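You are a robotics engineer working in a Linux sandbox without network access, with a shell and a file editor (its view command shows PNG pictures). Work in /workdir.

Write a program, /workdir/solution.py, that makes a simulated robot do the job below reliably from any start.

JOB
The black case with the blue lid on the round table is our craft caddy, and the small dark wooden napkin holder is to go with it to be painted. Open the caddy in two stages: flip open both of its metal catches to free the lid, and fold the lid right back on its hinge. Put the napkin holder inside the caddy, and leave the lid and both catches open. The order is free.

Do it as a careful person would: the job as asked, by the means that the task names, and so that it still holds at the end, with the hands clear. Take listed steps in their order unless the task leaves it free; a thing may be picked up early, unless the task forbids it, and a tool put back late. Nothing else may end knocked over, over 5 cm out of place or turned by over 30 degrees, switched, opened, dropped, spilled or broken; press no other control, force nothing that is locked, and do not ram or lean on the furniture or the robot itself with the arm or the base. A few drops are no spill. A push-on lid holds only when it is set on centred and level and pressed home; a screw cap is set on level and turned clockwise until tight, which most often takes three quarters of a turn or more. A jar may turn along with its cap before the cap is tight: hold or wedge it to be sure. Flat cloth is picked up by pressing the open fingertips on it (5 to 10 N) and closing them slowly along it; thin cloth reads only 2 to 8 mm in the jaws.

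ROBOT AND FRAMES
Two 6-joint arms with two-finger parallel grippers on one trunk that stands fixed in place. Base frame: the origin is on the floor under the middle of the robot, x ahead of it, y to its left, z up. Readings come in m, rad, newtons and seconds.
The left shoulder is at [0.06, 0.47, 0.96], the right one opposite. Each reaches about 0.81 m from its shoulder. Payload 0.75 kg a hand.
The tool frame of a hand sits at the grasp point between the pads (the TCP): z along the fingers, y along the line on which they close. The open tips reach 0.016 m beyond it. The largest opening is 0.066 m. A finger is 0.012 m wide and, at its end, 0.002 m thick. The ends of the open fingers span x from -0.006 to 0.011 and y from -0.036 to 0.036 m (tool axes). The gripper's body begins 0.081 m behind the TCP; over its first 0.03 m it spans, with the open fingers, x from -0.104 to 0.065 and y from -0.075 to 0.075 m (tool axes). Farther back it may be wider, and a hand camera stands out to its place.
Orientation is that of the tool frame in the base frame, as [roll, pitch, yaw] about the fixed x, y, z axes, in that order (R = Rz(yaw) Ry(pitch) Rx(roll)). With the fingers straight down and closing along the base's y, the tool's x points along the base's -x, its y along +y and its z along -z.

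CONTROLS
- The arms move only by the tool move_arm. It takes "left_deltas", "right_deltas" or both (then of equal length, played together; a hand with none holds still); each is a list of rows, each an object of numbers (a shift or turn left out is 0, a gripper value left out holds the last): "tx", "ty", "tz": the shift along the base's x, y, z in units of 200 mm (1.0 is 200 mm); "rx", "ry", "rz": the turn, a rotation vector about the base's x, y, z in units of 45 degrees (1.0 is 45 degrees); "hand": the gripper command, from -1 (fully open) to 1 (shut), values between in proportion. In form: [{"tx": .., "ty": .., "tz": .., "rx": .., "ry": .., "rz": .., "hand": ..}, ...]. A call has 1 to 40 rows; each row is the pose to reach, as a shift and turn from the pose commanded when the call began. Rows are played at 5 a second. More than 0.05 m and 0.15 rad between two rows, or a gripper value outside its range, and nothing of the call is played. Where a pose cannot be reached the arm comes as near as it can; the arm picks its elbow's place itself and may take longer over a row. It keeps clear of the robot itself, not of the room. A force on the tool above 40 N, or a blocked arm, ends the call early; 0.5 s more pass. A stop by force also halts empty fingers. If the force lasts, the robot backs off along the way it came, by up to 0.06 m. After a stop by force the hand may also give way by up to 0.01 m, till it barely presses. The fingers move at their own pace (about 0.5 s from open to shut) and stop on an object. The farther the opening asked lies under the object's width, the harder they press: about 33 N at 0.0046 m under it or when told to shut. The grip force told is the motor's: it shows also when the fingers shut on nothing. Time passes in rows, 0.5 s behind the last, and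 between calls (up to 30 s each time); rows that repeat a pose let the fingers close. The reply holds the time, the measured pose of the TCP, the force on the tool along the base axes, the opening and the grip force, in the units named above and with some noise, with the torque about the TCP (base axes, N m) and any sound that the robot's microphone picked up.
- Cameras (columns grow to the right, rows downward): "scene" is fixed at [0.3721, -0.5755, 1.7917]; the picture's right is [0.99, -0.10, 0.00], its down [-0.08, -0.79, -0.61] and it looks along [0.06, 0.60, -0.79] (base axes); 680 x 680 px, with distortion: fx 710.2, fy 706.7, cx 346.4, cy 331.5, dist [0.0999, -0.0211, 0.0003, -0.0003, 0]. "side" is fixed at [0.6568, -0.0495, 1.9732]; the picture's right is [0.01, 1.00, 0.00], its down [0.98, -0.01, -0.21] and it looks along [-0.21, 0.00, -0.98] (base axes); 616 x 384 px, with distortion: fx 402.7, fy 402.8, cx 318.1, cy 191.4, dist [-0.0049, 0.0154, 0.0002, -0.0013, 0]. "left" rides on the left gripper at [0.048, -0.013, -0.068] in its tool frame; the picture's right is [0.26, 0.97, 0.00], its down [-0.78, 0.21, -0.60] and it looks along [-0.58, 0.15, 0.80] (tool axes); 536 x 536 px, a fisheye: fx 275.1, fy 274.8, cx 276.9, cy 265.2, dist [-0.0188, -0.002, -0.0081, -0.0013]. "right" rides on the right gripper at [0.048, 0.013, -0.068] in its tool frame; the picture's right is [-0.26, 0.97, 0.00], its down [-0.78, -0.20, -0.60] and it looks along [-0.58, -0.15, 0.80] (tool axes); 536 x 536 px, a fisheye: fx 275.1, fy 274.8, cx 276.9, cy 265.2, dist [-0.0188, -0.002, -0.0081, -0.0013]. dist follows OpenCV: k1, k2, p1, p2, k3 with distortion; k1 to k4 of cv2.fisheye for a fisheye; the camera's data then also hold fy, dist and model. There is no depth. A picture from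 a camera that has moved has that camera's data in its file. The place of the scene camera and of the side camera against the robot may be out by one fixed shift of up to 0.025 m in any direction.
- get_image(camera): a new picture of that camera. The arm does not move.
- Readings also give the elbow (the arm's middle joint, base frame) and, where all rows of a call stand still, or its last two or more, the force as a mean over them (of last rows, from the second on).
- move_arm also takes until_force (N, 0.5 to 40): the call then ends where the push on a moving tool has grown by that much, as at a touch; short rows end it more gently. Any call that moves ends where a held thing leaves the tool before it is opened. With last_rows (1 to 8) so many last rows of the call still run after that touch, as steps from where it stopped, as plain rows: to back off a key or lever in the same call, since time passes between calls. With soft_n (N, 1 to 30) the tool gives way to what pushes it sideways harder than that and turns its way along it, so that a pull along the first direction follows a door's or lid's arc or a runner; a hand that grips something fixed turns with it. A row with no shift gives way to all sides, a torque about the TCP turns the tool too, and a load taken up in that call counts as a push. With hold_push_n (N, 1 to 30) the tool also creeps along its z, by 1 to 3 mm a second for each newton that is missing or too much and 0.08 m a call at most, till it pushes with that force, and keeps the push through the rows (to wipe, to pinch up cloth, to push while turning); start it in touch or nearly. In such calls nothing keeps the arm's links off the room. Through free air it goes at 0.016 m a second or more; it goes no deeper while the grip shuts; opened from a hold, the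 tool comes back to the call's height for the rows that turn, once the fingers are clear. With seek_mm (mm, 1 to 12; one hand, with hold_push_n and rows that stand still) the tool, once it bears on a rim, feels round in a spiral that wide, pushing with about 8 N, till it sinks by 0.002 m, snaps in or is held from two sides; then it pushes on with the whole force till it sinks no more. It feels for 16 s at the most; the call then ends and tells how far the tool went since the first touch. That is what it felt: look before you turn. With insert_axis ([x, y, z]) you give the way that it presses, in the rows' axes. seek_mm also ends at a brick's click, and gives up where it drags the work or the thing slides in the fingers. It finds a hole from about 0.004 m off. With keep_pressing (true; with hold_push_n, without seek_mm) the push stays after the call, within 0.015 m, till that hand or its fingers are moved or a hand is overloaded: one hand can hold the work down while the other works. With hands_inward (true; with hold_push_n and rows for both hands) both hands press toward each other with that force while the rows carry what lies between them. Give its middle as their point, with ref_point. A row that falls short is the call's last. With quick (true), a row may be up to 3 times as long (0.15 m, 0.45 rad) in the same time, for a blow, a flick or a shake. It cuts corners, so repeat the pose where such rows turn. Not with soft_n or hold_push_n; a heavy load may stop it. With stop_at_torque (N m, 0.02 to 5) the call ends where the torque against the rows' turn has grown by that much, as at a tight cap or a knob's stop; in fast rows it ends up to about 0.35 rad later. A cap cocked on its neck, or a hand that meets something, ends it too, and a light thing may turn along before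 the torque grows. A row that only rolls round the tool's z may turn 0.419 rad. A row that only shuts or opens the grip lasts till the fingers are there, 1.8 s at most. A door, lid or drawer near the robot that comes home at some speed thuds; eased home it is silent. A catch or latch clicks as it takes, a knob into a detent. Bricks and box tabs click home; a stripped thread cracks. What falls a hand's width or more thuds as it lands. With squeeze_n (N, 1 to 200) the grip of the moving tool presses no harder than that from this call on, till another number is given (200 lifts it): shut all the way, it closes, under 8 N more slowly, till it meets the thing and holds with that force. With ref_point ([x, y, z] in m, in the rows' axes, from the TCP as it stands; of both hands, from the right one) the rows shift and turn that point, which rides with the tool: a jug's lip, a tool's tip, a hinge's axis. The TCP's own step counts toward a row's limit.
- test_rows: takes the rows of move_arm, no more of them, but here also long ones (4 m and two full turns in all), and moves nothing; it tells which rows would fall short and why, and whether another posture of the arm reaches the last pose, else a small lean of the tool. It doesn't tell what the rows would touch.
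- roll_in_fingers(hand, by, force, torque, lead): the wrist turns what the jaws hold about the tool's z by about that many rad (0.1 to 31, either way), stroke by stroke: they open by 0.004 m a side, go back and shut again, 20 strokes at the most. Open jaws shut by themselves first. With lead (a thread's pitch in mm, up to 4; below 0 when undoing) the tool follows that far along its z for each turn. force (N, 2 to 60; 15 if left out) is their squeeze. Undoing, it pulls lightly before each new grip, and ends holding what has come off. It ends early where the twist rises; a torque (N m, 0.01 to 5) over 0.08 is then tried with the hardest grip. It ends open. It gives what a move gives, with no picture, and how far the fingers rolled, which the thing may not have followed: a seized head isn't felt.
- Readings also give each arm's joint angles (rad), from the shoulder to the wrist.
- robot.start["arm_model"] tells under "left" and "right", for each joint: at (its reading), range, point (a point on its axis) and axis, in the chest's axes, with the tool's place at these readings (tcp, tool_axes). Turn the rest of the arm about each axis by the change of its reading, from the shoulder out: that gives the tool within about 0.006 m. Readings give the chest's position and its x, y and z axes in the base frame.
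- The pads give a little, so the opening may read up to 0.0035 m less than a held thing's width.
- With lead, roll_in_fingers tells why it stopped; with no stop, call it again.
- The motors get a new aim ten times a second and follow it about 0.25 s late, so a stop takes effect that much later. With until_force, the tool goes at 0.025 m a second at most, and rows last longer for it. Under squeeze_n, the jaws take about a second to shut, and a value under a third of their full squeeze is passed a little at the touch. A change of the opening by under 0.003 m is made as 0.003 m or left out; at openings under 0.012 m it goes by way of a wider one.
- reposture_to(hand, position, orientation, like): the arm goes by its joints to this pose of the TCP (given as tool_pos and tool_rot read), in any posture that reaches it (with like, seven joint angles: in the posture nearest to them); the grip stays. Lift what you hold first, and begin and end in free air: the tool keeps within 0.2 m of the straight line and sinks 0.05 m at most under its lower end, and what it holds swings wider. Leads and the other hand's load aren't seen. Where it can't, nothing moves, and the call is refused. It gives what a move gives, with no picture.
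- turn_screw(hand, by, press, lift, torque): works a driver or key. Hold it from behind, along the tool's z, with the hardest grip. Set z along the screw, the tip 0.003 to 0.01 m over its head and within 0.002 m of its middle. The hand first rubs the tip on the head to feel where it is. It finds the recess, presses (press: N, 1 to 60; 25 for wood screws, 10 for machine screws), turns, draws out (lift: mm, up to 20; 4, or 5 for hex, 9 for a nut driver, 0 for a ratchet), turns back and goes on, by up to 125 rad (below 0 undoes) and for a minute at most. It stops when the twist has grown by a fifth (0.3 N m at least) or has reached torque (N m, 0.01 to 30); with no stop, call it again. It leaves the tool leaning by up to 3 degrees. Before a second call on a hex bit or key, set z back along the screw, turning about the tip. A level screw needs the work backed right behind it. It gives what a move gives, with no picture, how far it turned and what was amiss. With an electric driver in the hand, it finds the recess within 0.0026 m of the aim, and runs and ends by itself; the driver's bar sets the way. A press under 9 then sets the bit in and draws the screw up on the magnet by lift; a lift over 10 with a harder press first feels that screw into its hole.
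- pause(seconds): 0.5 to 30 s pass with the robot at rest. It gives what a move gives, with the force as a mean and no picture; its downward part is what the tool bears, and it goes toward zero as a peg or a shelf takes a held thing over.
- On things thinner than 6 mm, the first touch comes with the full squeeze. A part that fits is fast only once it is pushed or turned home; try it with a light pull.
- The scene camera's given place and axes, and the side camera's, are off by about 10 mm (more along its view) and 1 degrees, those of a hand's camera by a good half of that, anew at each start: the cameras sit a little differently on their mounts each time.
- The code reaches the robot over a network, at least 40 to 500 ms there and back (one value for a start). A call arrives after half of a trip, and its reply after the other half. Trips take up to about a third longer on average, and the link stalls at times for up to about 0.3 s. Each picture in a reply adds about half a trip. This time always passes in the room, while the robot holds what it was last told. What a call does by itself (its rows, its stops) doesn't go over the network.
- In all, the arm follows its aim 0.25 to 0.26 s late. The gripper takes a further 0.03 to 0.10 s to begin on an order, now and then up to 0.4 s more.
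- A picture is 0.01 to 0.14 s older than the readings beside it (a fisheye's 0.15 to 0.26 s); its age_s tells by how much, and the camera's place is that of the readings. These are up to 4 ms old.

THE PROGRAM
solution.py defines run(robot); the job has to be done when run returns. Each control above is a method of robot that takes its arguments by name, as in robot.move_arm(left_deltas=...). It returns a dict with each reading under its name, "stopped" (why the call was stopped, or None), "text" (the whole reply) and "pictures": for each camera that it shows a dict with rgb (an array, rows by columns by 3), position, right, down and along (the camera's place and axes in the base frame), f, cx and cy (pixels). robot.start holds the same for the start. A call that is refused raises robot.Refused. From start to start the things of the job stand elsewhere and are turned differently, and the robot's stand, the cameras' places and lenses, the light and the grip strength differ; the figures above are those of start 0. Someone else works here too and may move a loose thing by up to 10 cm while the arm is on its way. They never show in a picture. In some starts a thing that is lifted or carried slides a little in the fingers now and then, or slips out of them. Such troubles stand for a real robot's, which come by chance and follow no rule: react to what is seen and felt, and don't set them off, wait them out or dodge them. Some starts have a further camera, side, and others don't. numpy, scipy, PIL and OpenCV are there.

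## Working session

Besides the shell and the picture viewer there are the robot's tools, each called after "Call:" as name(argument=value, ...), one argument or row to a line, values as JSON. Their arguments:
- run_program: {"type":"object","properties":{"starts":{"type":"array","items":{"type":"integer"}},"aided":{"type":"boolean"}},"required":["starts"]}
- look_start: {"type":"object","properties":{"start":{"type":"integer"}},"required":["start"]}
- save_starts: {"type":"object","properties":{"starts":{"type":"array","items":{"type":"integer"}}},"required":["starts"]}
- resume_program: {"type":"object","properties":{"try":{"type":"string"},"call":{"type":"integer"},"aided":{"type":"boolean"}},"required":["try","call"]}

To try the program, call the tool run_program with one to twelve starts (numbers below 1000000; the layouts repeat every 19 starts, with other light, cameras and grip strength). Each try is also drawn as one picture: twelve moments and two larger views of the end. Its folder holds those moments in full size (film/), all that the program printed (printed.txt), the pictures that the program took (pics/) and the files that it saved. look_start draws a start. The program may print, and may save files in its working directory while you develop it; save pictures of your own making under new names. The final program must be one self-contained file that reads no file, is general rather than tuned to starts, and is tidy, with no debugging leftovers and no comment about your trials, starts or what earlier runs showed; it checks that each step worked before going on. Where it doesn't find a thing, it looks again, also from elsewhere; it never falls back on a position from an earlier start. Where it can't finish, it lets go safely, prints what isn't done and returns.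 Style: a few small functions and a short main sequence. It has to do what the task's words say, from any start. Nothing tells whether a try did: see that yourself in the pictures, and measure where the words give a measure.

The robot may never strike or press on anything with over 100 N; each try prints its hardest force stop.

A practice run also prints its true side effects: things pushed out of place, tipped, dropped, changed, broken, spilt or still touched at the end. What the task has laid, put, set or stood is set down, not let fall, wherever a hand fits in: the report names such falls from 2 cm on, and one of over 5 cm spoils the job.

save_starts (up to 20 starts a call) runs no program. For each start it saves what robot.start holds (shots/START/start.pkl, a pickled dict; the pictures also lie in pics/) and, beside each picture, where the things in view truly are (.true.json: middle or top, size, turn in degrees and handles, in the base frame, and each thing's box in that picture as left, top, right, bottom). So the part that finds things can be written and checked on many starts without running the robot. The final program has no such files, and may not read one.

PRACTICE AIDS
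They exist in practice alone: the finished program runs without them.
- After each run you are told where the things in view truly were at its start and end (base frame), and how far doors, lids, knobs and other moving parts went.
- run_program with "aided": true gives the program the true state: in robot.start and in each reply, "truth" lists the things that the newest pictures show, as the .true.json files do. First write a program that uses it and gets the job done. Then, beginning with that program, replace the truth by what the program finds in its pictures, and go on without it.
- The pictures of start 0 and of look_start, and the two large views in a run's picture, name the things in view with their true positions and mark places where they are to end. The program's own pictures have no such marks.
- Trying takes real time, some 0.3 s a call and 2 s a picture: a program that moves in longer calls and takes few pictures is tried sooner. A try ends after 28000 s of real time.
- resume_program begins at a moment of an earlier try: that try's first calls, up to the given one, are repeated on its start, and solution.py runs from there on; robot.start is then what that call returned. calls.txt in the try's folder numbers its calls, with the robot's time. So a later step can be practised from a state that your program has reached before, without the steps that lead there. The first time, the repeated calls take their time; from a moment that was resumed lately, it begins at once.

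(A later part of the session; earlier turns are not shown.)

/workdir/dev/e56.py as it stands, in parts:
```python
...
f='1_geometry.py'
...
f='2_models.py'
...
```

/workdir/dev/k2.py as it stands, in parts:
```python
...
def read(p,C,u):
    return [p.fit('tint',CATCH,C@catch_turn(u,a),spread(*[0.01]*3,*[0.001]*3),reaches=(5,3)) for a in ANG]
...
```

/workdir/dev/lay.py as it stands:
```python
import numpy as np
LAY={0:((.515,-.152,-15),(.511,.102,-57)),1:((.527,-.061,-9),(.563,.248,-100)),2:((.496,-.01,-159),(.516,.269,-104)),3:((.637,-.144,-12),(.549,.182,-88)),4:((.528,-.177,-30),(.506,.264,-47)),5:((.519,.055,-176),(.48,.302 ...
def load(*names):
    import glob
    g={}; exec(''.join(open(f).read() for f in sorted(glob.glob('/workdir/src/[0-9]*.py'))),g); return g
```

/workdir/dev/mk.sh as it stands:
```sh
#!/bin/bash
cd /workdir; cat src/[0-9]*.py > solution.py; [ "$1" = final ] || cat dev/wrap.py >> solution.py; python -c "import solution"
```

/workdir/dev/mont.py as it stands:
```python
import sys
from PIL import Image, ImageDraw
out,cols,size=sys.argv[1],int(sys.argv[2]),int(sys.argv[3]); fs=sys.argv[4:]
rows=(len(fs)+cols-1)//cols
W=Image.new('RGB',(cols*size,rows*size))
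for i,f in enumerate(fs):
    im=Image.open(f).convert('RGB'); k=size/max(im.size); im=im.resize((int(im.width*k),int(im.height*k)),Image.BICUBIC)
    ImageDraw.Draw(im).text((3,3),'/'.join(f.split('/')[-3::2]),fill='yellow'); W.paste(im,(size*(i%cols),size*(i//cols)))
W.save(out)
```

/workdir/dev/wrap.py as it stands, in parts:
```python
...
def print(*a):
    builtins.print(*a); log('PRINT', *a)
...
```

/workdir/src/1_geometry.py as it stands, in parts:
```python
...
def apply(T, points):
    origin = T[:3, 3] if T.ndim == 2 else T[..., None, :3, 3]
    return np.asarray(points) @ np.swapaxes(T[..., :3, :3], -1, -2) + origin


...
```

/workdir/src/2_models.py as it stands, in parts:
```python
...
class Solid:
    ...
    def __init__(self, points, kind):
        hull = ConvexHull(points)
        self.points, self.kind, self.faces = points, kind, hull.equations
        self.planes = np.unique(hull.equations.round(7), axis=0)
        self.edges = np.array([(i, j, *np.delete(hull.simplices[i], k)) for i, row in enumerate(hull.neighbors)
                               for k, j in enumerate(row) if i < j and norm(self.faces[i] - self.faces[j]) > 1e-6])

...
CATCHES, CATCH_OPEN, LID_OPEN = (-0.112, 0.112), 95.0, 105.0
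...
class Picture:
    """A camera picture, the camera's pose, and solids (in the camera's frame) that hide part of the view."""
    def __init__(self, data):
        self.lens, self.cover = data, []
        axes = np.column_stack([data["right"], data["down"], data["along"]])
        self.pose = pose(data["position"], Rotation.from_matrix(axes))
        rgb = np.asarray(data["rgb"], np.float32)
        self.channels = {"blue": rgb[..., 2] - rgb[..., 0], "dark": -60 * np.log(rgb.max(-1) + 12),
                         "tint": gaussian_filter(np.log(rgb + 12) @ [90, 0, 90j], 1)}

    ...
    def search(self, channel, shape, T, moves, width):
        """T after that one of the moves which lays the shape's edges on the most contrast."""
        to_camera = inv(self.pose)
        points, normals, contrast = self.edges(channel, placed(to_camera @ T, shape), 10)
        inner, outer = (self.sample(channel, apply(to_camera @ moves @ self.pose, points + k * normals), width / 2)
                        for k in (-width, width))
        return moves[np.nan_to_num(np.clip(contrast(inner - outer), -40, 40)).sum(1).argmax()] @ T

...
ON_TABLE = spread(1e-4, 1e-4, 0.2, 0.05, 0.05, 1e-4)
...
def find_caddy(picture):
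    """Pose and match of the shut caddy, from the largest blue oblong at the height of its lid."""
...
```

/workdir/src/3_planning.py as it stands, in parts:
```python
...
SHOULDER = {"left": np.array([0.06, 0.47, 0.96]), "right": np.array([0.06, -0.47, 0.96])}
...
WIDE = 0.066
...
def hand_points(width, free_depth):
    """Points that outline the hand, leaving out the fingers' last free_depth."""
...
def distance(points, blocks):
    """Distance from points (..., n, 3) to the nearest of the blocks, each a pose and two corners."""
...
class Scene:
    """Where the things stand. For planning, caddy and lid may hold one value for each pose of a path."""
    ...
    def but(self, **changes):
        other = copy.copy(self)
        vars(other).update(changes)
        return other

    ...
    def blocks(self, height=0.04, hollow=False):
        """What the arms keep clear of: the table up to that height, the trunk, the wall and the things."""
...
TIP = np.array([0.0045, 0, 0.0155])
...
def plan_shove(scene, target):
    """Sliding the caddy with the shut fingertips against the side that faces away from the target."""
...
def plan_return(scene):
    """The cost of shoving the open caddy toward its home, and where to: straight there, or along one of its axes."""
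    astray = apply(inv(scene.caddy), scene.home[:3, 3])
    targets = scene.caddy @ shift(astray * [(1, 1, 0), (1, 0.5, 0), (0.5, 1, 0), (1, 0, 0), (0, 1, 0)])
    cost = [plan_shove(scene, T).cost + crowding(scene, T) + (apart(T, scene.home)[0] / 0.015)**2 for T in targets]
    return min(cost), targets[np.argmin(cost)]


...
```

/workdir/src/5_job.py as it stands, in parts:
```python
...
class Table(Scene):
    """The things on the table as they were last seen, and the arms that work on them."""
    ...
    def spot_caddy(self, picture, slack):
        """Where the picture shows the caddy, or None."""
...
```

Call:
run_program(
  starts=[304,305,306,307,308,309,310,311,312,313,314,315],
)

```text
start 304: the program ran to its end; ended at 319 s after 121 calls; force stops 0; side effects: none; picture: runs/047_start304/film.png
truly, at the start (base frame, m): left catch of the tool box middle [0.378, -0.231, 0.987], turned to -0.0 degrees (shut 0.0, open 95.0); right catch of the tool box middle [0.594, -0.289, 0.987], turned to -0.0 degrees (shut 0.0, open 95.0); tool box lid middle [0.515, -0.153, 0.997], turned to -0.0 degrees (shut 0.0, open 105.0); napkin holder middle [0.511, 0.102, 0.867], turned -57.0 degrees; tool box middle [0.515, -0.152, 0.891], turned -15.0 degrees; blue reel of thread middle [0.5, -0.522, 0.85], turned 90.0 degrees
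truly, at the end (base frame, m): left catch of the tool box middle [0.368, -0.27, 0.93], turned to 95.0 degrees (shut 0.0, open 95.0); right catch of the tool box middle [0.583, -0.334, 0.93], turned to 95.0 degrees (shut 0.0, open 95.0); tool box lid middle [0.572, 0.023, 1.047], turned to 105.0 degrees (shut 0.0, open 105.0); napkin holder middle [0.6, -0.144, 0.871], turned 164.0 degrees; tool box middle [0.523, -0.144, 0.891], turned -17.0 degrees
truly, parts that move: left catch of the tool box turns from 0 (shut) to 95 (open) degrees: -0 at the start, -0 to 95 on the way, 95 at the end; right catch of the tool box turns from 0 (shut) to 95 (open) degrees: -0 at the start, -0 to 95 on the way, 95 at the end; tool box lid turns from 0 (shut) to 105 (open) degrees: -0 at the start, -0 to 105 on the way, 105 at the end

start 305: the program ran to its end; ended at 319 s after 137 calls; force stops 0; side effects: none; picture: runs/047_start305/film.png
truly, at the start (base frame, m): left catch of the tool box middle [0.399, -0.153, 0.987], turned to -0.0 degrees (shut 0.0, open 95.0); right catch of the tool box middle [0.62, -0.189, 0.987], turned to -0.0 degrees (shut 0.0, open 95.0); tool box lid middle [0.527, -0.062, 0.997], turned to -0.0 degrees (shut 0.0, open 105.0); napkin holder middle [0.563, 0.248, 0.867], turned -100.0 degrees; tool box middle [0.527, -0.061, 0.891], turned -9.0 degrees
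truly, at the end (base frame, m): left catch of the tool box middle [0.364, -0.202, 0.93], turned to 95.0 degrees (shut 0.0, open 95.0); right catch of the tool box middle [0.585, -0.238, 0.93], turned to 95.0 degrees (shut 0.0, open 95.0); tool box lid middle [0.528, 0.115, 1.047], turned to 105.0 degrees (shut 0.0, open 105.0); napkin holder middle [0.458, -0.055, 0.871], turned -10.0 degrees; tool box middle [0.501, -0.058, 0.891], turned -9.0 degrees
truly, parts that move: left catch of the tool box turns from 0 (shut) to 95 (open) degrees: -0 at the start, -0 to 95 on the way, 95 at the end; right catch of the tool box turns from 0 (shut) to 95 (open) degrees: -0 at the start, -0 to 95 on the way, 95 at the end; tool box lid turns from 0 (shut) to 105 (open) degrees: -0 at the start, -0 to 105 on the way, 105 at the end

start 306: the program ran to its end; ended at 352 s after 160 calls; force stops 0; side effects: tool box was pushed out of place; picture: runs/047_start306/film.png
truly, at the start (base frame, m): left catch of the tool box middle [0.562, 0.134, 0.987], turned to -0.0 degrees (shut 0.0, open 95.0); right catch of the tool box middle [0.352, 0.055, 0.987], turned to -0.0 degrees (shut 0.0, open 95.0); tool box lid middle [0.496, -0.009, 0.997], turned to -0.0 degrees (shut 0.0, open 105.0); napkin holder middle [0.516, 0.269, 0.867], turned -104.0 degrees; tool box middle [0.496, -0.01, 0.891], turned -159.0 degrees; blue reel of thread middle [0.5, -0.378, 0.85], turned 90.0 degrees
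truly, at the end (base frame, m): left catch of the tool box middle [0.469, 0.253, 0.93], turned to 94.9 degrees (shut 0.0, open 95.0); right catch of the tool box middle [0.303, 0.103, 0.93], turned to 95.0 degrees (shut 0.0, open 95.0); tool box lid middle [0.614, -0.073, 1.047], turned to 105.0 degrees (shut 0.0, open 105.0); napkin holder middle [0.591, 0.053, 0.871], turned 43.0 degrees; tool box middle [0.497, 0.056, 0.891], turned -138.0 degrees
truly, parts that move: left catch of the tool box turns from 0 (shut) to 95 (open) degrees: -0 at the start, -0 to 95 on the way, 94.9 at the end; right catch of the tool box turns from 0 (shut) to 95 (open) degrees: -0 at the start, -0 to 95 on the way, 95 at the end; tool box lid turns from 0 (shut) to 105 (open) degrees: -0 at the start, -0 to 105 on the way, 105 at the end
Setback: the caddy didn't come along.
Setback: the caddy has been moved.

start 307: the program ran to its end; ended at 332 s after 136 calls; force stops 0; side effects: none; picture: runs/047_start307/film.png
truly, at the start (base frame, m): left catch of the tool box middle [0.504, -0.229, 0.987], turned to -0.0 degrees (shut 0.0, open 95.0); right catch of the tool box middle [0.723, -0.277, 0.987], turned to -0.0 degrees (shut 0.0, open 95.0); tool box lid middle [0.637, -0.145, 0.997], turned to -0.0 degrees (shut 0.0, open 105.0); napkin holder middle [0.549, 0.182, 0.867], turned -88.0 degrees; tool box middle [0.637, -0.144, 0.891], turned -12.0 degrees
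truly, at the end (base frame, m): left catch of the tool box middle [0.472, -0.296, 0.93], turned to 95.0 degrees (shut 0.0, open 95.0); right catch of the tool box middle [0.691, -0.343, 0.93], turned to 95.0 degrees (shut 0.0, open 95.0); tool box lid middle [0.653, 0.012, 1.047], turned to 105.0 degrees (shut 0.0, open 105.0); napkin holder middle [0.62, -0.157, 0.871], turned -177.0 degrees; tool box middle [0.616, -0.159, 0.891], turned -12.0 degrees
truly, parts that move: left catch of the tool box turns from 0 (shut) to 95 (open) degrees: -0 at the start, -0 to 95 on the way, 95 at the end; right catch of the tool box turns from 0 (shut) to 95 (open) degrees: -0 at the start, -0 to 95 on the way, 95 at the end; tool box lid turns from 0 (shut) to 105 (open) degrees: -0 at the start, -0 to 105 on the way, 105 at the end

start 308: the program ran to its end; ended at 274 s after 128 calls; force stops 0; side effects: none; picture: runs/047_start308/film.png
truly, at the start (base frame, m): left catch of the tool box middle [0.375, -0.217, 0.987], turned to -0.0 degrees (shut 0.0, open 95.0); right catch of the tool box middle [0.568, -0.33, 0.987], turned to -0.0 degrees (shut 0.0, open 95.0); tool box lid middle [0.527, -0.178, 0.997], turned to -0.0 degrees (shut 0.0, open 105.0); napkin holder middle [0.506, 0.264, 0.867], turned -47.0 degrees; tool box middle [0.528, -0.177, 0.891], turned -30.0 degrees; blue reel of thread middle [0.457, -0.4, 0.85], turned 90.0 degrees
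truly, at the end (base frame, m): left catch of the tool box middle [0.361, -0.25, 0.93], turned to 95.0 degrees (shut 0.0, open 95.0); right catch of the tool box middle [0.553, -0.365, 0.93], turned to 95.0 degrees (shut 0.0, open 95.0); tool box lid middle [0.632, -0.017, 1.047], turned to 105.0 degrees (shut 0.0, open 105.0); napkin holder middle [0.547, -0.169, 0.871], turned 164.0 degrees; tool box middle [0.542, -0.167, 0.891], turned -31.0 degrees
truly, parts that move: left catch of the tool box turns from 0 (shut) to 95 (open) degrees: -0 at the start, -0 to 95 on the way, 95 at the end; right catch of the tool box turns from 0 (shut) to 95 (open) degrees: -0 at the start, -0 to 95 on the way, 95 at the end; tool box lid turns from 0 (shut) to 105 (open) degrees: -0 at the start, -0 to 105 on the way, 105 at the end
Setback: the fingers missed the napkin holder.

start 309: the program ran to its end; ended at 344 s after 152 calls; force stops 0; side effects: none; picture: runs/047_start309/film.png
truly, at the start (base frame, m): left catch of the tool box middle [0.622, 0.175, 0.987], turned to -0.0 degrees (shut 0.0, open 95.0); right catch of the tool box middle [0.399, 0.158, 0.987], turned to -0.0 degrees (shut 0.0, open 95.0); tool box lid middle [0.519, 0.056, 0.997], turned to -0.0 degrees (shut 0.0, open 105.0); napkin holder middle [0.48, 0.302, 0.867], turned 37.0 degrees; tool box middle [0.519, 0.055, 0.891], turned -176.0 degrees; blue reel of thread middle [0.464, -0.4, 0.85], turned 90.0 degrees
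truly, at the end (base frame, m): left catch of the tool box middle [0.627, 0.193, 0.93], turned to 95.0 degrees (shut 0.0, open 95.0); right catch of the tool box middle [0.404, 0.211, 0.93], turned to 95.0 degrees (shut 0.0, open 95.0); tool box lid middle [0.49, -0.136, 1.047], turned to 105.0 degrees (shut 0.0, open 105.0); napkin holder middle [0.432, 0.085, 0.871], turned 176.0 degrees; tool box middle [0.503, 0.038, 0.891], turned 176.0 degrees
truly, parts that move: left catch of the tool box turns from 0 (shut) to 95 (open) degrees: -0 at the start, -0 to 95 on the way, 95 at the end; right catch of the tool box turns from 0 (shut) to 95 (open) degrees: -0 at the start, -0 to 95 on the way, 95 at the end; tool box lid turns from 0 (shut) to 105 (open) degrees: -0 at the start, -0 to 105 on the way, 105 at the end
Setback: the fingers missed the napkin holder.

start 310: the program ran to its end; ended at 311 s after 137 calls; force stops 0; side effects: none; picture: runs/047_start310/film.png
truly, at the start (base frame, m): left catch of the tool box middle [0.491, -0.206, 0.987], turned to -0.0 degrees (shut 0.0, open 95.0); right catch of the tool box middle [0.66, -0.353, 0.987], turned to -0.0 degrees (shut 0.0, open 95.0); tool box lid middle [0.648, -0.196, 0.997], turned to -0.0 degrees (shut 0.0, open 105.0); napkin holder middle [0.544, 0.286, 0.867], turned 60.0 degrees; tool box middle [0.649, -0.195, 0.891], turned -41.0 degrees; blue reel of thread middle [0.55, -0.484, 0.85], turned 90.0 degrees
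truly, at the end (base frame, m): left catch of the tool box middle [0.453, -0.24, 0.93], turned to 95.0 degrees (shut 0.0, open 95.0); right catch of the tool box middle [0.62, -0.389, 0.93], turned to 95.0 degrees (shut 0.0, open 95.0); tool box lid middle [0.762, -0.062, 1.047], turned to 105.0 degrees (shut 0.0, open 105.0); napkin holder middle [0.645, -0.2, 0.871], turned -26.0 degrees; tool box middle [0.646, -0.192, 0.891], turned -42.0 degrees
truly, parts that move: left catch of the tool box turns from 0 (shut) to 95 (open) degrees: -0 at the start, -0 to 95 on the way, 95 at the end; right catch of the tool box turns from 0 (shut) to 95 (open) degrees: -0 at the start, -0 to 95 on the way, 95 at the end; tool box lid turns from 0 (shut) to 105 (open) degrees: -0 at the start, -0 to 105 on the way, 105 at the end

start 311: the program ran to its end; ended at 317 s after 146 calls; force stops 0; side effects: none; picture: runs/047_start311/film.png
truly, at the start (base frame, m): left catch of the tool box middle [0.711, -0.17, 0.987], turned to -0.0 degrees (shut 0.0, open 95.0); right catch of the tool box middle [0.49, -0.208, 0.987], turned to -0.0 degrees (shut 0.0, open 95.0); tool box lid middle [0.619, -0.298, 0.997], turned to -0.0 degrees (shut 0.0, open 105.0); napkin holder middle [0.569, 0.132, 0.867], turned -155.0 degrees; tool box middle [0.619, -0.299, 0.891], turned -170.0 degrees; table window left curtain middle [0.603, 0.616, 1.288], slid to 0.0 (shut 0.0, open 0.2)
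truly, at the end (base frame, m): left catch of the tool box middle [0.699, -0.12, 0.93], turned to 95.0 degrees (shut 0.0, open 95.0); right catch of the tool box middle [0.479, -0.158, 0.93], turned to 95.0 degrees (shut 0.0, open 95.0); tool box lid middle [0.646, -0.473, 1.047], turned to 105.0 degrees (shut 0.0, open 105.0); napkin holder middle [0.692, -0.29, 0.871], turned 24.0 degrees; tool box middle [0.617, -0.301, 0.891], turned -170.0 degrees
truly, parts that move: left catch of the tool box turns from 0 (shut) to 95 (open) degrees: -0 at the start, -0 to 95 on the way, 95 at the end; right catch of the tool box turns from 0 (shut) to 95 (open) degrees: -0 at the start, -0 to 95 on the way, 95 at the end; tool box lid turns from 0 (shut) to 105 (open) degrees: -0 at the start, -0 to 105 on the way, 105 at the end; table window left curtain slides from 0 (shut) to 200 (open) mm: 0 at the start, 0 to 0 on the way, 0 at the end

start 312: the program ran to its end; ended at 341 s after 136 calls; force stops 0; side effects: none; picture: runs/047_start312/film.png
truly, at the start (base frame, m): left catch of the tool box middle [0.588, 0.008, 0.987], turned to -0.0 degrees (shut 0.0, open 95.0); right catch of the tool box middle [0.492, -0.195, 0.987], turned to -0.0 degrees (shut 0.0, open 95.0); tool box lid middle [0.64, -0.141, 0.997], turned to -0.0 degrees (shut 0.0, open 105.0); napkin holder middle [0.617, 0.196, 0.867], turned -10.0 degrees; tool box middle [0.641, -0.141, 0.891], turned -115.0 degrees; blue reel of thread middle [0.55, -0.471, 0.85], turned 90.0 degrees
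truly, at the end (base frame, m): left catch of the tool box middle [0.516, 0.021, 0.93], turned to 95.0 degrees (shut 0.0, open 95.0); right catch of the tool box middle [0.419, -0.181, 0.93], turned to 95.0 degrees (shut 0.0, open 95.0); tool box lid middle [0.773, -0.227, 1.047], turned to 105.0 degrees (shut 0.0, open 105.0); napkin holder middle [0.649, -0.083, 0.871], turned -131.0 degrees; tool box middle [0.616, -0.151, 0.891], turned -116.0 degrees
truly, parts that move: left catch of the tool box turns from 0 (shut) to 95 (open) degrees: -0 at the start, -0 to 95 on the way, 95 at the end; right catch of the tool box turns from 0 (shut) to 95 (open) degrees: -0 at the start, -0 to 95 on the way, 95 at the end; tool box lid turns from 0 (shut) to 105 (open) degrees: -0 at the start, -0 to 105 on the way, 105 at the end

start 313: the program ran to its end; ended at 343 s after 156 calls; force stops 1, the hardest at 43 N; side effects: none; picture: runs/047_start313/film.png
truly, at the start (base frame, m): left catch of the tool box middle [0.641, -0.207, 0.987], turned to 0.0 degrees (shut 0.0, open 95.0); right catch of the tool box middle [0.424, -0.151, 0.987], turned to 0.0 degrees (shut 0.0, open 95.0); tool box lid middle [0.505, -0.286, 0.997], turned to -0.0 degrees (shut 0.0, open 105.0); napkin holder middle [0.528, 0.26, 0.867], turned -69.0 degrees; tool box middle [0.505, -0.287, 0.891], turned 166.0 degrees; blue reel of thread middle [0.546, -0.5, 0.85], turned 90.0 degrees; table window left curtain middle [0.603, 0.716, 1.288], slid to 0.0 (shut 0.0, open 0.2)
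truly, at the end (base frame, m): left catch of the tool box middle [0.655, -0.153, 0.93], turned to 95.0 degrees (shut 0.0, open 95.0); right catch of the tool box middle [0.437, -0.098, 0.93], turned to 95.0 degrees (shut 0.0, open 95.0); tool box lid middle [0.464, -0.454, 1.047], turned to 105.0 degrees (shut 0.0, open 105.0); napkin holder middle [0.514, -0.264, 0.871], turned 166.0 degrees; tool box middle [0.506, -0.285, 0.891], turned 166.0 degrees; table window left curtain middle [0.603, 0.716, 1.288], slid to 0.0 (shut 0.0, open 0.2)
truly, parts that move: left catch of the tool box turns from 0 (shut) to 95 (open) degrees: 0 at the start, 0 to 95 on the way, 95 at the end; right catch of the tool box turns from 0 (shut) to 95 (open) degrees: 0 at the start, 0 to 95 on the way, 95 at the end; tool box lid turns from 0 (shut) to 105 (open) degrees: -0 at the start, -0 to 105 on the way, 105 at the end; table window left curtain slides from 0 (shut) to 200 (open) mm: 0 at the start, 0 to 0 on the way, 0 at the end
Setback: the fingers missed the napkin holder.

start 314: the program ran to its end; ended at 369 s after 149 calls; force stops 0; side effects: none; picture: runs/047_start314/film.png
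truly, at the start (base frame, m): left catch of the tool box middle [0.45, -0.17, 0.987], turned to -0.0 degrees (shut 0.0, open 95.0); right catch of the tool box middle [0.674, -0.163, 0.987], turned to -0.0 degrees (shut 0.0, open 95.0); tool box lid middle [0.558, -0.056, 0.997], turned to -0.0 degrees (shut 0.0, open 105.0); napkin holder middle [0.529, 0.391, 0.867], turned -44.0 degrees; tool box middle [0.558, -0.055, 0.891], turned 2.0 degrees; blue reel of thread middle [0.468, -0.3, 0.85], turned 90.0 degrees
truly, at the end (base frame, m): left catch of the tool box middle [0.43, -0.23, 0.93], turned to 95.0 degrees (shut 0.0, open 95.0); right catch of the tool box middle [0.654, -0.219, 0.93], turned to 95.0 degrees (shut 0.0, open 95.0); tool box lid middle [0.524, 0.114, 1.047], turned to 105.0 degrees (shut 0.0, open 105.0); napkin holder middle [0.612, -0.052, 0.871], turned -162.0 degrees; tool box middle [0.533, -0.06, 0.891], turned 3.0 degrees
truly, parts that move: left catch of the tool box turns from 0 (shut) to 95 (open) degrees: -0 at the start, -0 to 95 on the way, 95 at the end; right catch of the tool box turns from 0 (shut) to 95 (open) degrees: -0 at the start, -0 to 95 on the way, 95 at the end; tool box lid turns from 0 (shut) to 105 (open) degrees: -0 at the start, -0 to 105 on the way, 105 at the end

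start 315: the program ran to its end; ended at 306 s after 146 calls; force stops 0; side effects: none; picture: runs/047_start315/film.png
truly, at the start (base frame, m): left catch of the tool box middle [0.526, 0.053, 0.987], turned to -0.0 degrees (shut 0.0, open 95.0); right catch of the tool box middle [0.364, -0.102, 0.987], turned to -0.0 degrees (shut 0.0, open 95.0); tool box lid middle [0.521, -0.104, 0.997], turned to -0.0 degrees (shut 0.0, open 105.0); napkin holder middle [0.541, 0.234, 0.867], turned -49.0 degrees; tool box middle [0.522, -0.105, 0.891], turned -136.0 degrees; blue reel of thread middle [0.5, -0.469, 0.85], turned 90.0 degrees
truly, at the end (base frame, m): left catch of the tool box middle [0.524, 0.095, 0.93], turned to 95.0 degrees (shut 0.0, open 95.0); right catch of the tool box middle [0.338, -0.029, 0.93], turned to 95.0 degrees (shut 0.0, open 95.0); tool box lid middle [0.618, -0.25, 1.047], turned to 105.0 degrees (shut 0.0, open 105.0); napkin holder middle [0.585, -0.055, 0.871], turned -131.0 degrees; tool box middle [0.522, -0.104, 0.891], turned -146.0 degrees
truly, parts that move: left catch of the tool box turns from 0 (shut) to 95 (open) degrees: -0 at the start, -0 to 95 on the way, 95 at the end; right catch of the tool box turns from 0 (shut) to 95 (open) degrees: -0 at the start, -0 to 95 on the way, 95 at the end; tool box lid turns from 0 (shut) to 105 (open) degrees: -0 at the start, -0 to 105 on the way, 105 at the end
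```

View /workdir/runs/047_start306/film.png

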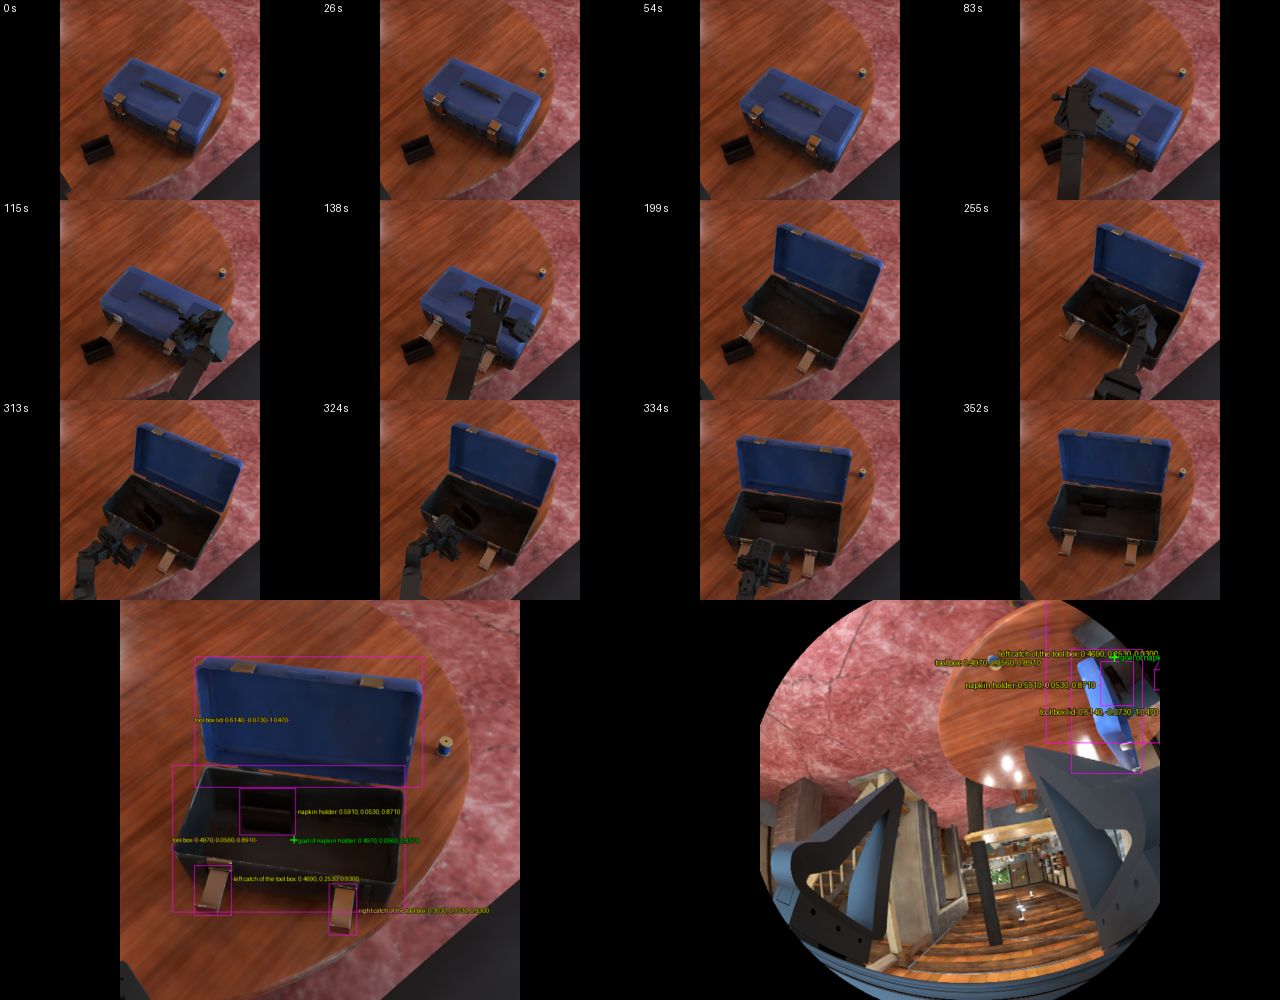

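```bash
cd /workdir; cp solution.py final_047.py; dev/mk.sh; echo ok
```

```text
ok
```

Call:
run_program(
  starts=[306,308,309,313],
  aided=true,
)

```text
start 306: the program ran to its end; ended at 332 s after 142 calls; force stops 0; side effects: none; picture: runs/048_start306/film.png
truly, at the start (base frame, m): left catch of the tool box middle [0.562, 0.134, 0.987], turned to -0.0 degrees (shut 0.0, open 95.0); right catch of the tool box middle [0.352, 0.055, 0.987], turned to -0.0 degrees (shut 0.0, open 95.0); tool box lid middle [0.496, -0.009, 0.997], turned to -0.0 degrees (shut 0.0, open 105.0); napkin holder middle [0.516, 0.269, 0.867], turned -104.0 degrees; tool box middle [0.496, -0.01, 0.891], turned -159.0 degrees; blue reel of thread middle [0.5, -0.378, 0.85], turned 90.0 degrees
truly, at the end (base frame, m): left catch of the tool box middle [0.516, 0.171, 0.93], turned to 95.0 degrees (shut 0.0, open 95.0); right catch of the tool box middle [0.309, 0.085, 0.93], turned to 95.0 degrees (shut 0.0, open 95.0); tool box lid middle [0.542, -0.185, 1.047], turned to 105.0 degrees (shut 0.0, open 105.0); napkin holder middle [0.484, -0.042, 0.871], turned -9.0 degrees; tool box middle [0.475, -0.024, 0.891], turned -158.0 degrees
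truly, parts that move: left catch of the tool box turns from 0 (shut) to 95 (open) degrees: -0 at the start, -0 to 95 on the way, 95 at the end; right catch of the tool box turns from 0 (shut) to 95 (open) degrees: -0 at the start, -0 to 95 on the way, 95 at the end; tool box lid turns from 0 (shut) to 105 (open) degrees: -0 at the start, -0 to 105 on the way, 105 at the end

start 308: the program ran to its end; ended at 274 s after 117 calls; force stops 0; side effects: none; picture: runs/048_start308/film.png
truly, at the start (base frame, m): left catch of the tool box middle [0.375, -0.217, 0.987], turned to -0.0 degrees (shut 0.0, open 95.0); right catch of the tool box middle [0.568, -0.33, 0.987], turned to -0.0 degrees (shut 0.0, open 95.0); tool box lid middle [0.527, -0.178, 0.997], turned to -0.0 degrees (shut 0.0, open 105.0); napkin holder middle [0.506, 0.264, 0.867], turned -47.0 degrees; tool box middle [0.528, -0.177, 0.891], turned -30.0 degrees; blue reel of thread middle [0.457, -0.4, 0.85], turned 90.0 degrees
truly, at the end (base frame, m): left catch of the tool box middle [0.36, -0.252, 0.93], turned to 95.0 degrees (shut 0.0, open 95.0); right catch of the tool box middle [0.553, -0.366, 0.93], turned to 95.0 degrees (shut 0.0, open 95.0); tool box lid middle [0.63, -0.018, 1.047], turned to 105.0 degrees (shut 0.0, open 105.0); napkin holder middle [0.566, -0.182, 0.871], turned 164.0 degrees; tool box middle [0.54, -0.168, 0.891], turned -31.0 degrees
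truly, parts that move: left catch of the tool box turns from 0 (shut) to 95 (open) degrees: -0 at the start, -0 to 95 on the way, 95 at the end; right catch of the tool box turns from 0 (shut) to 95 (open) degrees: -0 at the start, -0 to 95 on the way, 95 at the end; tool box lid turns from 0 (shut) to 105 (open) degrees: -0 at the start, -0 to 105 on the way, 105 at the end
Setback: the napkin holder has slid in the fingers.

start 309: the program ran to its end; ended at 335 s after 141 calls; force stops 0; side effects: none; picture: runs/048_start309/film.png
truly, at the start (base frame, m): left catch of the tool box middle [0.622, 0.175, 0.987], turned to -0.0 degrees (shut 0.0, open 95.0); right catch of the tool box middle [0.399, 0.158, 0.987], turned to -0.0 degrees (shut 0.0, open 95.0); tool box lid middle [0.519, 0.056, 0.997], turned to -0.0 degrees (shut 0.0, open 105.0); napkin holder middle [0.48, 0.302, 0.867], turned 37.0 degrees; tool box middle [0.519, 0.055, 0.891], turned -176.0 degrees; blue reel of thread middle [0.464, -0.4, 0.85], turned 90.0 degrees
truly, at the end (base frame, m): left catch of the tool box middle [0.626, 0.197, 0.93], turned to 95.0 degrees (shut 0.0, open 95.0); right catch of the tool box middle [0.403, 0.214, 0.93], turned to 95.0 degrees (shut 0.0, open 95.0); tool box lid middle [0.488, -0.132, 1.047], turned to 105.0 degrees (shut 0.0, open 105.0); napkin holder middle [0.428, 0.047, 0.871], turned 175.0 degrees; tool box middle [0.502, 0.042, 0.891], turned 175.0 degrees
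truly, parts that move: left catch of the tool box turns from 0 (shut) to 95 (open) degrees: -0 at the start, -0 to 95 on the way, 95 at the end; right catch of the tool box turns from 0 (shut) to 95 (open) degrees: -0 at the start, -0 to 95 on the way, 95 at the end; tool box lid turns from 0 (shut) to 105 (open) degrees: -0 at the start, -0 to 105 on the way, 105 at the end

start 313: the program ran to its end; ended at 323 s after 146 calls; force stops 1, the hardest at 40 N; side effects: none; picture: runs/048_start313/film.png
truly, at the start (base frame, m): left catch of the tool box middle [0.641, -0.207, 0.987], turned to 0.0 degrees (shut 0.0, open 95.0); right catch of the tool box middle [0.424, -0.151, 0.987], turned to 0.0 degrees (shut 0.0, open 95.0); tool box lid middle [0.505, -0.286, 0.997], turned to -0.0 degrees (shut 0.0, open 105.0); napkin holder middle [0.528, 0.26, 0.867], turned -69.0 degrees; tool box middle [0.505, -0.287, 0.891], turned 166.0 degrees; blue reel of thread middle [0.546, -0.5, 0.85], turned 90.0 degrees; table window left curtain middle [0.603, 0.716, 1.288], slid to 0.0 (shut 0.0, open 0.2)
truly, at the end (base frame, m): left catch of the tool box middle [0.657, -0.153, 0.93], turned to 95.0 degrees (shut 0.0, open 95.0); right catch of the tool box middle [0.44, -0.098, 0.93], turned to 95.0 degrees (shut 0.0, open 95.0); tool box lid middle [0.464, -0.454, 1.047], turned to 105.0 degrees (shut 0.0, open 105.0); napkin holder middle [0.512, -0.263, 0.871], turned 167.0 degrees; tool box middle [0.507, -0.285, 0.891], turned 166.0 degrees; table window left curtain middle [0.603, 0.716, 1.288], slid to 0.0 (shut 0.0, open 0.2)
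truly, parts that move: left catch of the tool box turns from 0 (shut) to 95 (open) degrees: 0 at the start, 0 to 95 on the way, 95 at the end; right catch of the tool box turns from 0 (shut) to 95 (open) degrees: 0 at the start, 0 to 95 on the way, 95 at the end; tool box lid turns from 0 (shut) to 105 (open) degrees: -0 at the start, -0 to 105 on the way, 105 at the end; table window left curtain slides from 0 (shut) to 200 (open) mm: 0 at the start, 0 to 0 on the way, 0 at the end
```

```bash
cd /workdir; ls runs/047_start306/film runs/047_start306; ls runs/047_start306/pics/*.png | tail -14 | xargs -n1 basename | tr '\n' ' '; tail -24 runs/047_start306/calls.txt | tr '\n' ';'; cd dev; ./py mont.py /tmp/m.png 4 380 $(ls ../runs/047_start306/pics/*.png | tail -8)
```

```text
runs/047_start306:
calls.txt
film
film.png
pics
printed.txt
solution.py

runs/047_start306/film:
00_0s.png
01_26s.png
02_54s.png
03_83s.png
04_115s.png
05_138s.png
06_199s.png
07_255s.png
08_313s.png
09_324s.png
10_334s.png
11_352s.png
147_left.png 152_scene.png 153_scene.png 155_scene.png 156_left.png 160_scene.png 163_scene.png 164_scene.png 167_scene.png 168_scene.png 170_scene.png 171_left.png 175_scene.png 178_scene.png 137 315.2 s move_arm;138 317.0 s move_arm;139 319.1 s move_arm;140 319.2 s get_image;141 321.6 s move_arm;142 322.9 s move_arm;143 323.0 s get_image;144 323.7 s get_image;145 326.2 s move_arm;146 328.7 s move_arm;147 328.8 s get_image;148 329.5 s get_image;149 333.7 s move_arm;150 333.8 s get_image;151 334.6 s get_image;152 336.6 s move_arm;153 338.4 s move_arm;154 340.4 s move_arm;155 340.6 s get_image;156 342.8 s move_arm;157 344.0 s move_arm;158 344.2 s get_image;159 346.4 s move_arm;160 352.3 s move_arm;
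```

View /tmp/m.png

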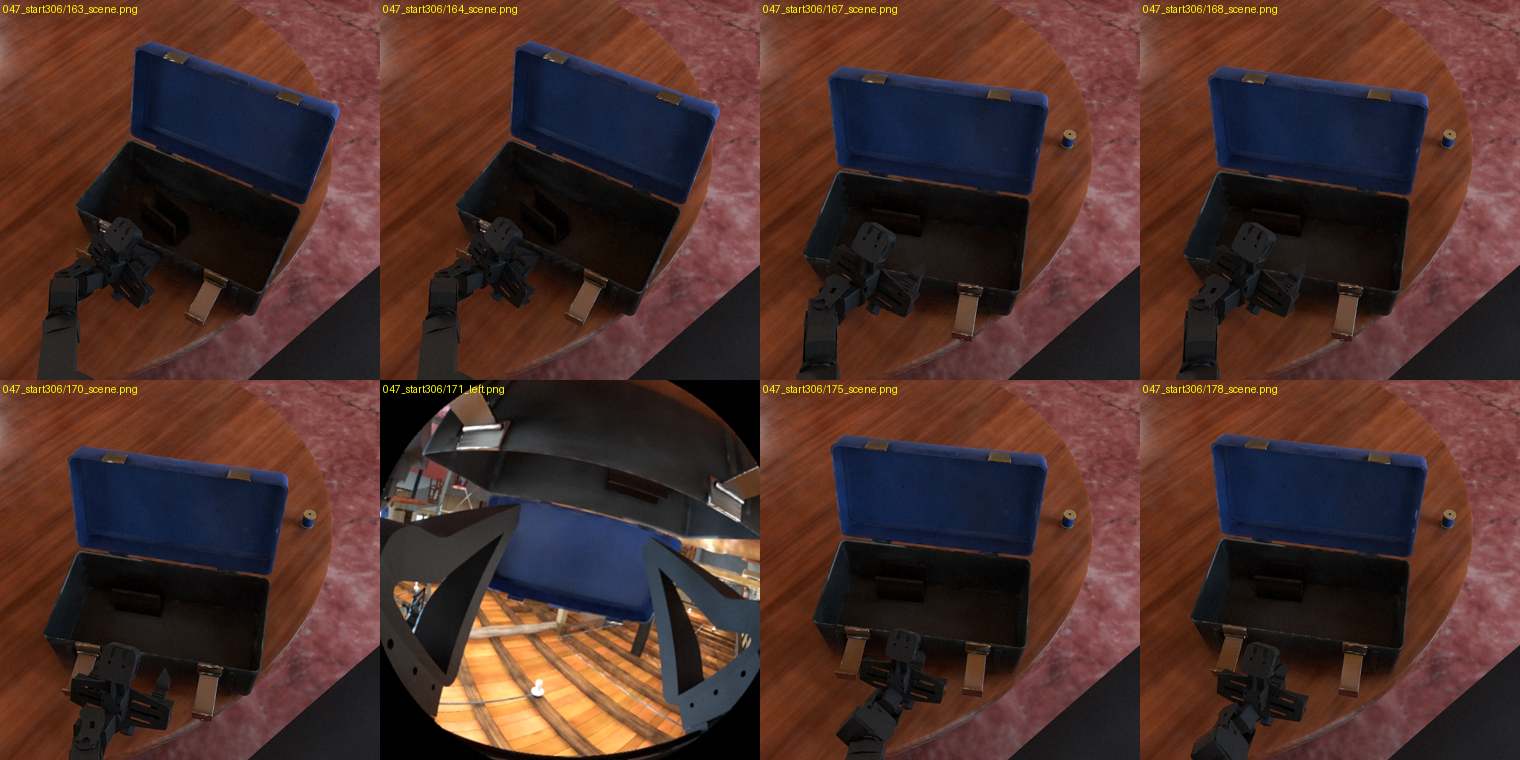

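```bash
cd /workdir/dev; cat > t53.py <<'E'
from p8 import *
import json,glob
from PIL import Image
def pic(f):
    d=json.load(open(f.replace('.png','.json'))) if glob.glob(f.replace('.png','.json')) else json.load(open(f[:-13]+'000_scene.json'))
    d['rgb']=np.array(Image.open(f).convert('RGB')); return d
R='/workdir/runs/047_start306/pics/'
print({k:v for k,v in pic(R+'001_scene.png').items() if k!='rgb'})
E
./py t53.py; ls; sed -n 1,12p v4.py | cut -c1-200
```

```text
{'position': [0.0106, 0.3744, 1.8154], 'right': [-0.6425, -0.7663, 0.0], 'down': [-0.6249, 0.5239, -0.5788], 'along': [0.4435, -0.3719, -0.8154], 'f': 917.7, 'cx': 346.4, 'cy': 331.5, 'fy': 913.1, 'dist': [0.0999, -0.0211, 0.0003, -0.0003, 0], 'model': 'radial', 'age_s': 0.065}
an4.py
ba.py
ba2.py
c1.py
ch.py
drag.py
drop.py
e1.py
e10.py
e2.py
e3.py
e4.py
e5.py
e50.py
e51.py
e52.py
e53.py
e54.py
e55.py
e56.py
e6.py
e7.py
e8.py
e9.py
ed.py
f1.py
f2.py
g1.py
h1.py
h2.py
h3.py
h4.py
h5.py
h6.py
k.pkl
k1.py
k2.py
lay.py
lg.sh
lib0.py
lib1.py
mk.sh
mont.py
noside.py
p1.py
p2.py
p3.py
p4.py
p5.py
p6.py
p7.py
p8.py
p8.txt
p8b.txt
plot.py
py
q.pkl
q1.py
q2.py
q3.py
r1.py
r2.py
res.sh
s1.py
s2.py
s3.py
s60.py
snag.py
t1.py
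t2.py
t50.py
t51.py
t52.py
t53.py
trk0.py
unused.py
v1.py
v2.py
v3.py
v4.pkl
v4.py
v5.py
v6.py
vis0.py
wrap.py
x1.py
x2.py
x_drag.py
x_slant.py
x_tug.py
# offline: the start's vision on all saved starts
from lay import *; G=load(); globals().update(G); import sys,glob,json,pickle,os
from multiprocessing import Pool
from PIL import Image
P=lambda t:shift([t[0],t[1],TABLE])@spin(UP,float(t[2]))
REEL={0:(.5,-.522),1:(.6,-.3),2:(.5,-.378),3:(.63,-.44),4:(.457,-.4),5:(.464,-.4),6:(.55,-.484),7:(.59,-.58),8:(.55,-.471),9:(.546,-.5),10:(.468,-.3),11:(.5,-.469),12:(.461,-.4),13:(.5,-.325),14:(.5,-
D={}
for d in sorted(glob.glob('/workdir/runs/*/log.txt')):
    if 'survey' in open(d).read(): D[int(d.split('start')[1].split('/')[0])]=os.path.dirname(d)
for d in glob.glob('/workdir/shots/*'): D[int(d.split('/')[-1])]=d
def pic(s,n):
    f=f'{D[s]}/pics/000_{n}'
```

```bash
cd /workdir/dev; sed -i '$d' t53.py; cat >> t53.py <<'E'
p0=Picture(pic(R+'001_scene.png')); T,m=find_caddy(p0); home=P(LAY[2]); cam=home@inv(T)@p0.pose
t=Table.__new__(Table); Scene.__init__(t); t.home=home; t.caddy=P((.466,.01,-160)); t.lid=LID_OPEN; t.catches=dict.fromkeys(CATCHES,95.); t.free_sides=lambda:list(SHOULDER)
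f=lambda T:'None' if T is None else f"({T[0,3]:.3f},{T[1,3]:.3f},{np.degrees(np.arctan2(T[1,0],T[0,0])):.0f})"
for n in (152,153,155,160,163,164,167,168,175,178):
    p=Picture(pic(R+f'{n}_scene.png')); p.pose=cam; T=t.spot_caddy(p,ON_TABLE); t.caddy=T if T is not None else t.caddy
    print(n,f(T),end=' ')
    if n in (153,164,168):
        c,tg=plan_return(t); pl=plan_shove(t,tg); L=inv(t.caddy)@pl.path[2]
        print(f'{c:.1f}',f(tg),pl.side,f'{pl.cost:.1f}','tip',apply(L,TIP).round(3),'z',L[:3,2].round(2),'x',L[:3,0].round(2),'gap wide',[round(1000*distance(apply(pl.path[i],hand_points(WIDE,0)),t.but(caddy=t.caddy if i==0 else tg).blocks(0)).min()) for i in (0,4)],end='')
    print()
E
./py t53.py; ./py mont.py /tmp/m.png 3 440 ../runs/047_start306/pics/{155_scene,160_scene,163_scene}.png
```

```text
Traceback (most recent call last):
  File "/workdir/dev/t53.py", line 8, in <module>
    p0=Picture(pic(R+'001_scene.png')); T,m=find_caddy(p0); home=P(LAY[2]); cam=home@inv(T)@p0.pose
                                                                 ~^^^^^^^^
  File "/workdir/dev/p8.py", line 4, in <lambda>
    P=lambda t:shift([t[0],t[1],TABLE])@spin(UP,float(t[2]))
               ~~~~~^^^^^^^^^^^^^^^^^^^
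  File "<string>", line 34, in shift
ValueError: setting an array element with a sequence. The requested array has an inhomogeneous shape after 1 dimensions. The detected shape was (3,) + inhomogeneous part.
```

View /tmp/m.png

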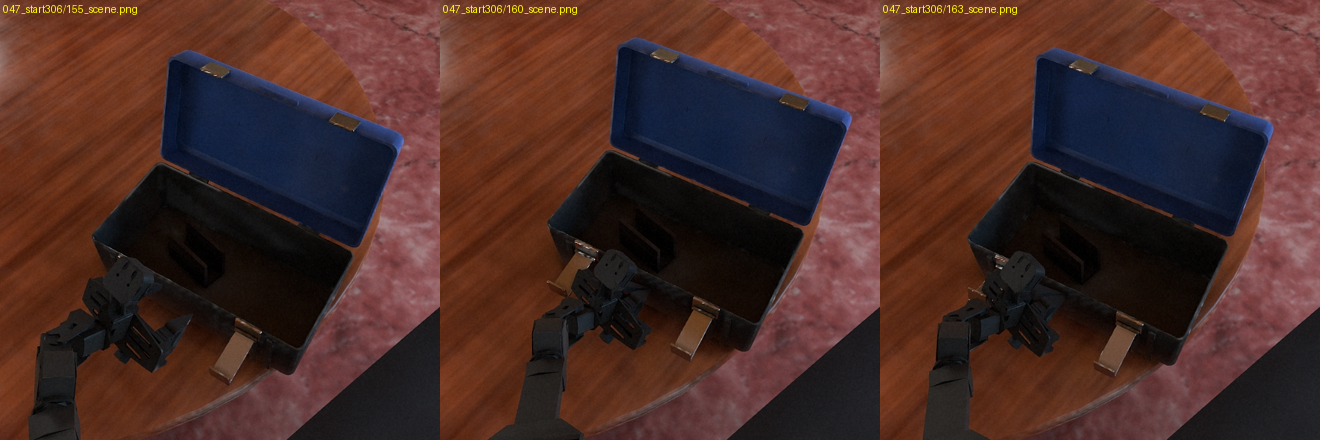

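```bash
cd /workdir/dev; sed -i 's/home=P(LAY\[2\])/home=P(LAY[2][0])/' t53.py; ./py t53.py
```

```text
152 (0.459,0.020,-160) 
153 (0.459,0.020,-160) 1.6 (0.485,-0.014,-160) left 0.8 tip [ 0.03  -0.101  0.08 ] z [ 0.2   0.84 -0.5 ] x [-0.12 -0.49 -0.87] gap wide [56, 23]
155 (0.459,0.020,-159) 
160 (0.473,-0.020,-157) 
163 (0.470,0.020,-156) 
164 (0.470,0.020,-156) 0.6 (0.491,-0.012,-156) left 0.4 tip [ 0.016 -0.101  0.08 ] z [ 0.09  0.86 -0.5 ] x [-0.05 -0.5  -0.87] gap wide [61, 33]
167 (0.468,0.086,-139) 
168 (0.468,0.085,-139) 3.8 (0.512,0.004,-139) left 1.9 tip [-0.024 -0.101  0.08 ] z [-0.28  0.92 -0.26] x [0.96 0.29 0.  ] gap wide [33, 23]
175 (0.493,0.054,-136) 
178 (0.495,0.056,-137) 
```

```bash
cd /workdir; grep -l "has been moved" runs/*/printed.txt | tr '\n' ' '; cat > dev/s61.py <<'E'
import glob,re,numpy as np
seen=set(); n=0; H=[]
for f in sorted(glob.glob('/workdir/runs/0[1-4]*_start*/log.txt')):
    t=open(f).read()
    if 'survey' not in t or 'too[' not in t: continue
    n+=1; seen.add(f.split('start')[1]); prev=None; last=''; hp=None; picked=False
    for l in t.split('\n'):
        if l.startswith('== '): last+=' '+l.split()[1]; picked|='pick_holder' in l
        m=re.search(r'too\[([-\d.]+), ([-\d.]+)',l)
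        if m:
            p=np.array([float(m[1]),float(m[2])])
            if prev is not None and np.linalg.norm(p-prev)>0.025 and 'slide_caddy' not in last: print(f[14:27],(p-prev).round(3),last,l[:12])
            prev=p
            h=re.search(r'nap\[([-\d.]+), ([-\d.]+)',l)
            if h and not picked:
                q=np.array([float(h[1]),float(h[2])])
                if hp is not None and np.linalg.norm(q-hp)>0.02: H.append((f[14:26].strip('/l'),round(1000*np.linalg.norm(q-hp)),last))
                hp=q
            last=''
print(n,len(seen)); print(len(H),H[-22:])
E
cd dev; ./py s61.py
```

```text
runs/047_start306/printed.txt 021_start14/l [0.004 0.04 ]  swing_by_handle   lid 105.0 
026_start36/l [ 0.    -0.035]  swing_by_handle   lid 0.0 TR
026_start36/l [-0.002 -0.03 ]  swing_by_handle   lid 0.0 TR
026_start36/l [-0.003 -0.028]  swing_by_handle   lid 0.0 TR
029_start66/l [-0.069  0.116]  release_catch   track m0.9
105 77
3 [('034_start93', 100, ' fold_catch'), ('043_start100', 78, ' fold_catch'), ('043_start93', 100, ' fold_catch')]
```

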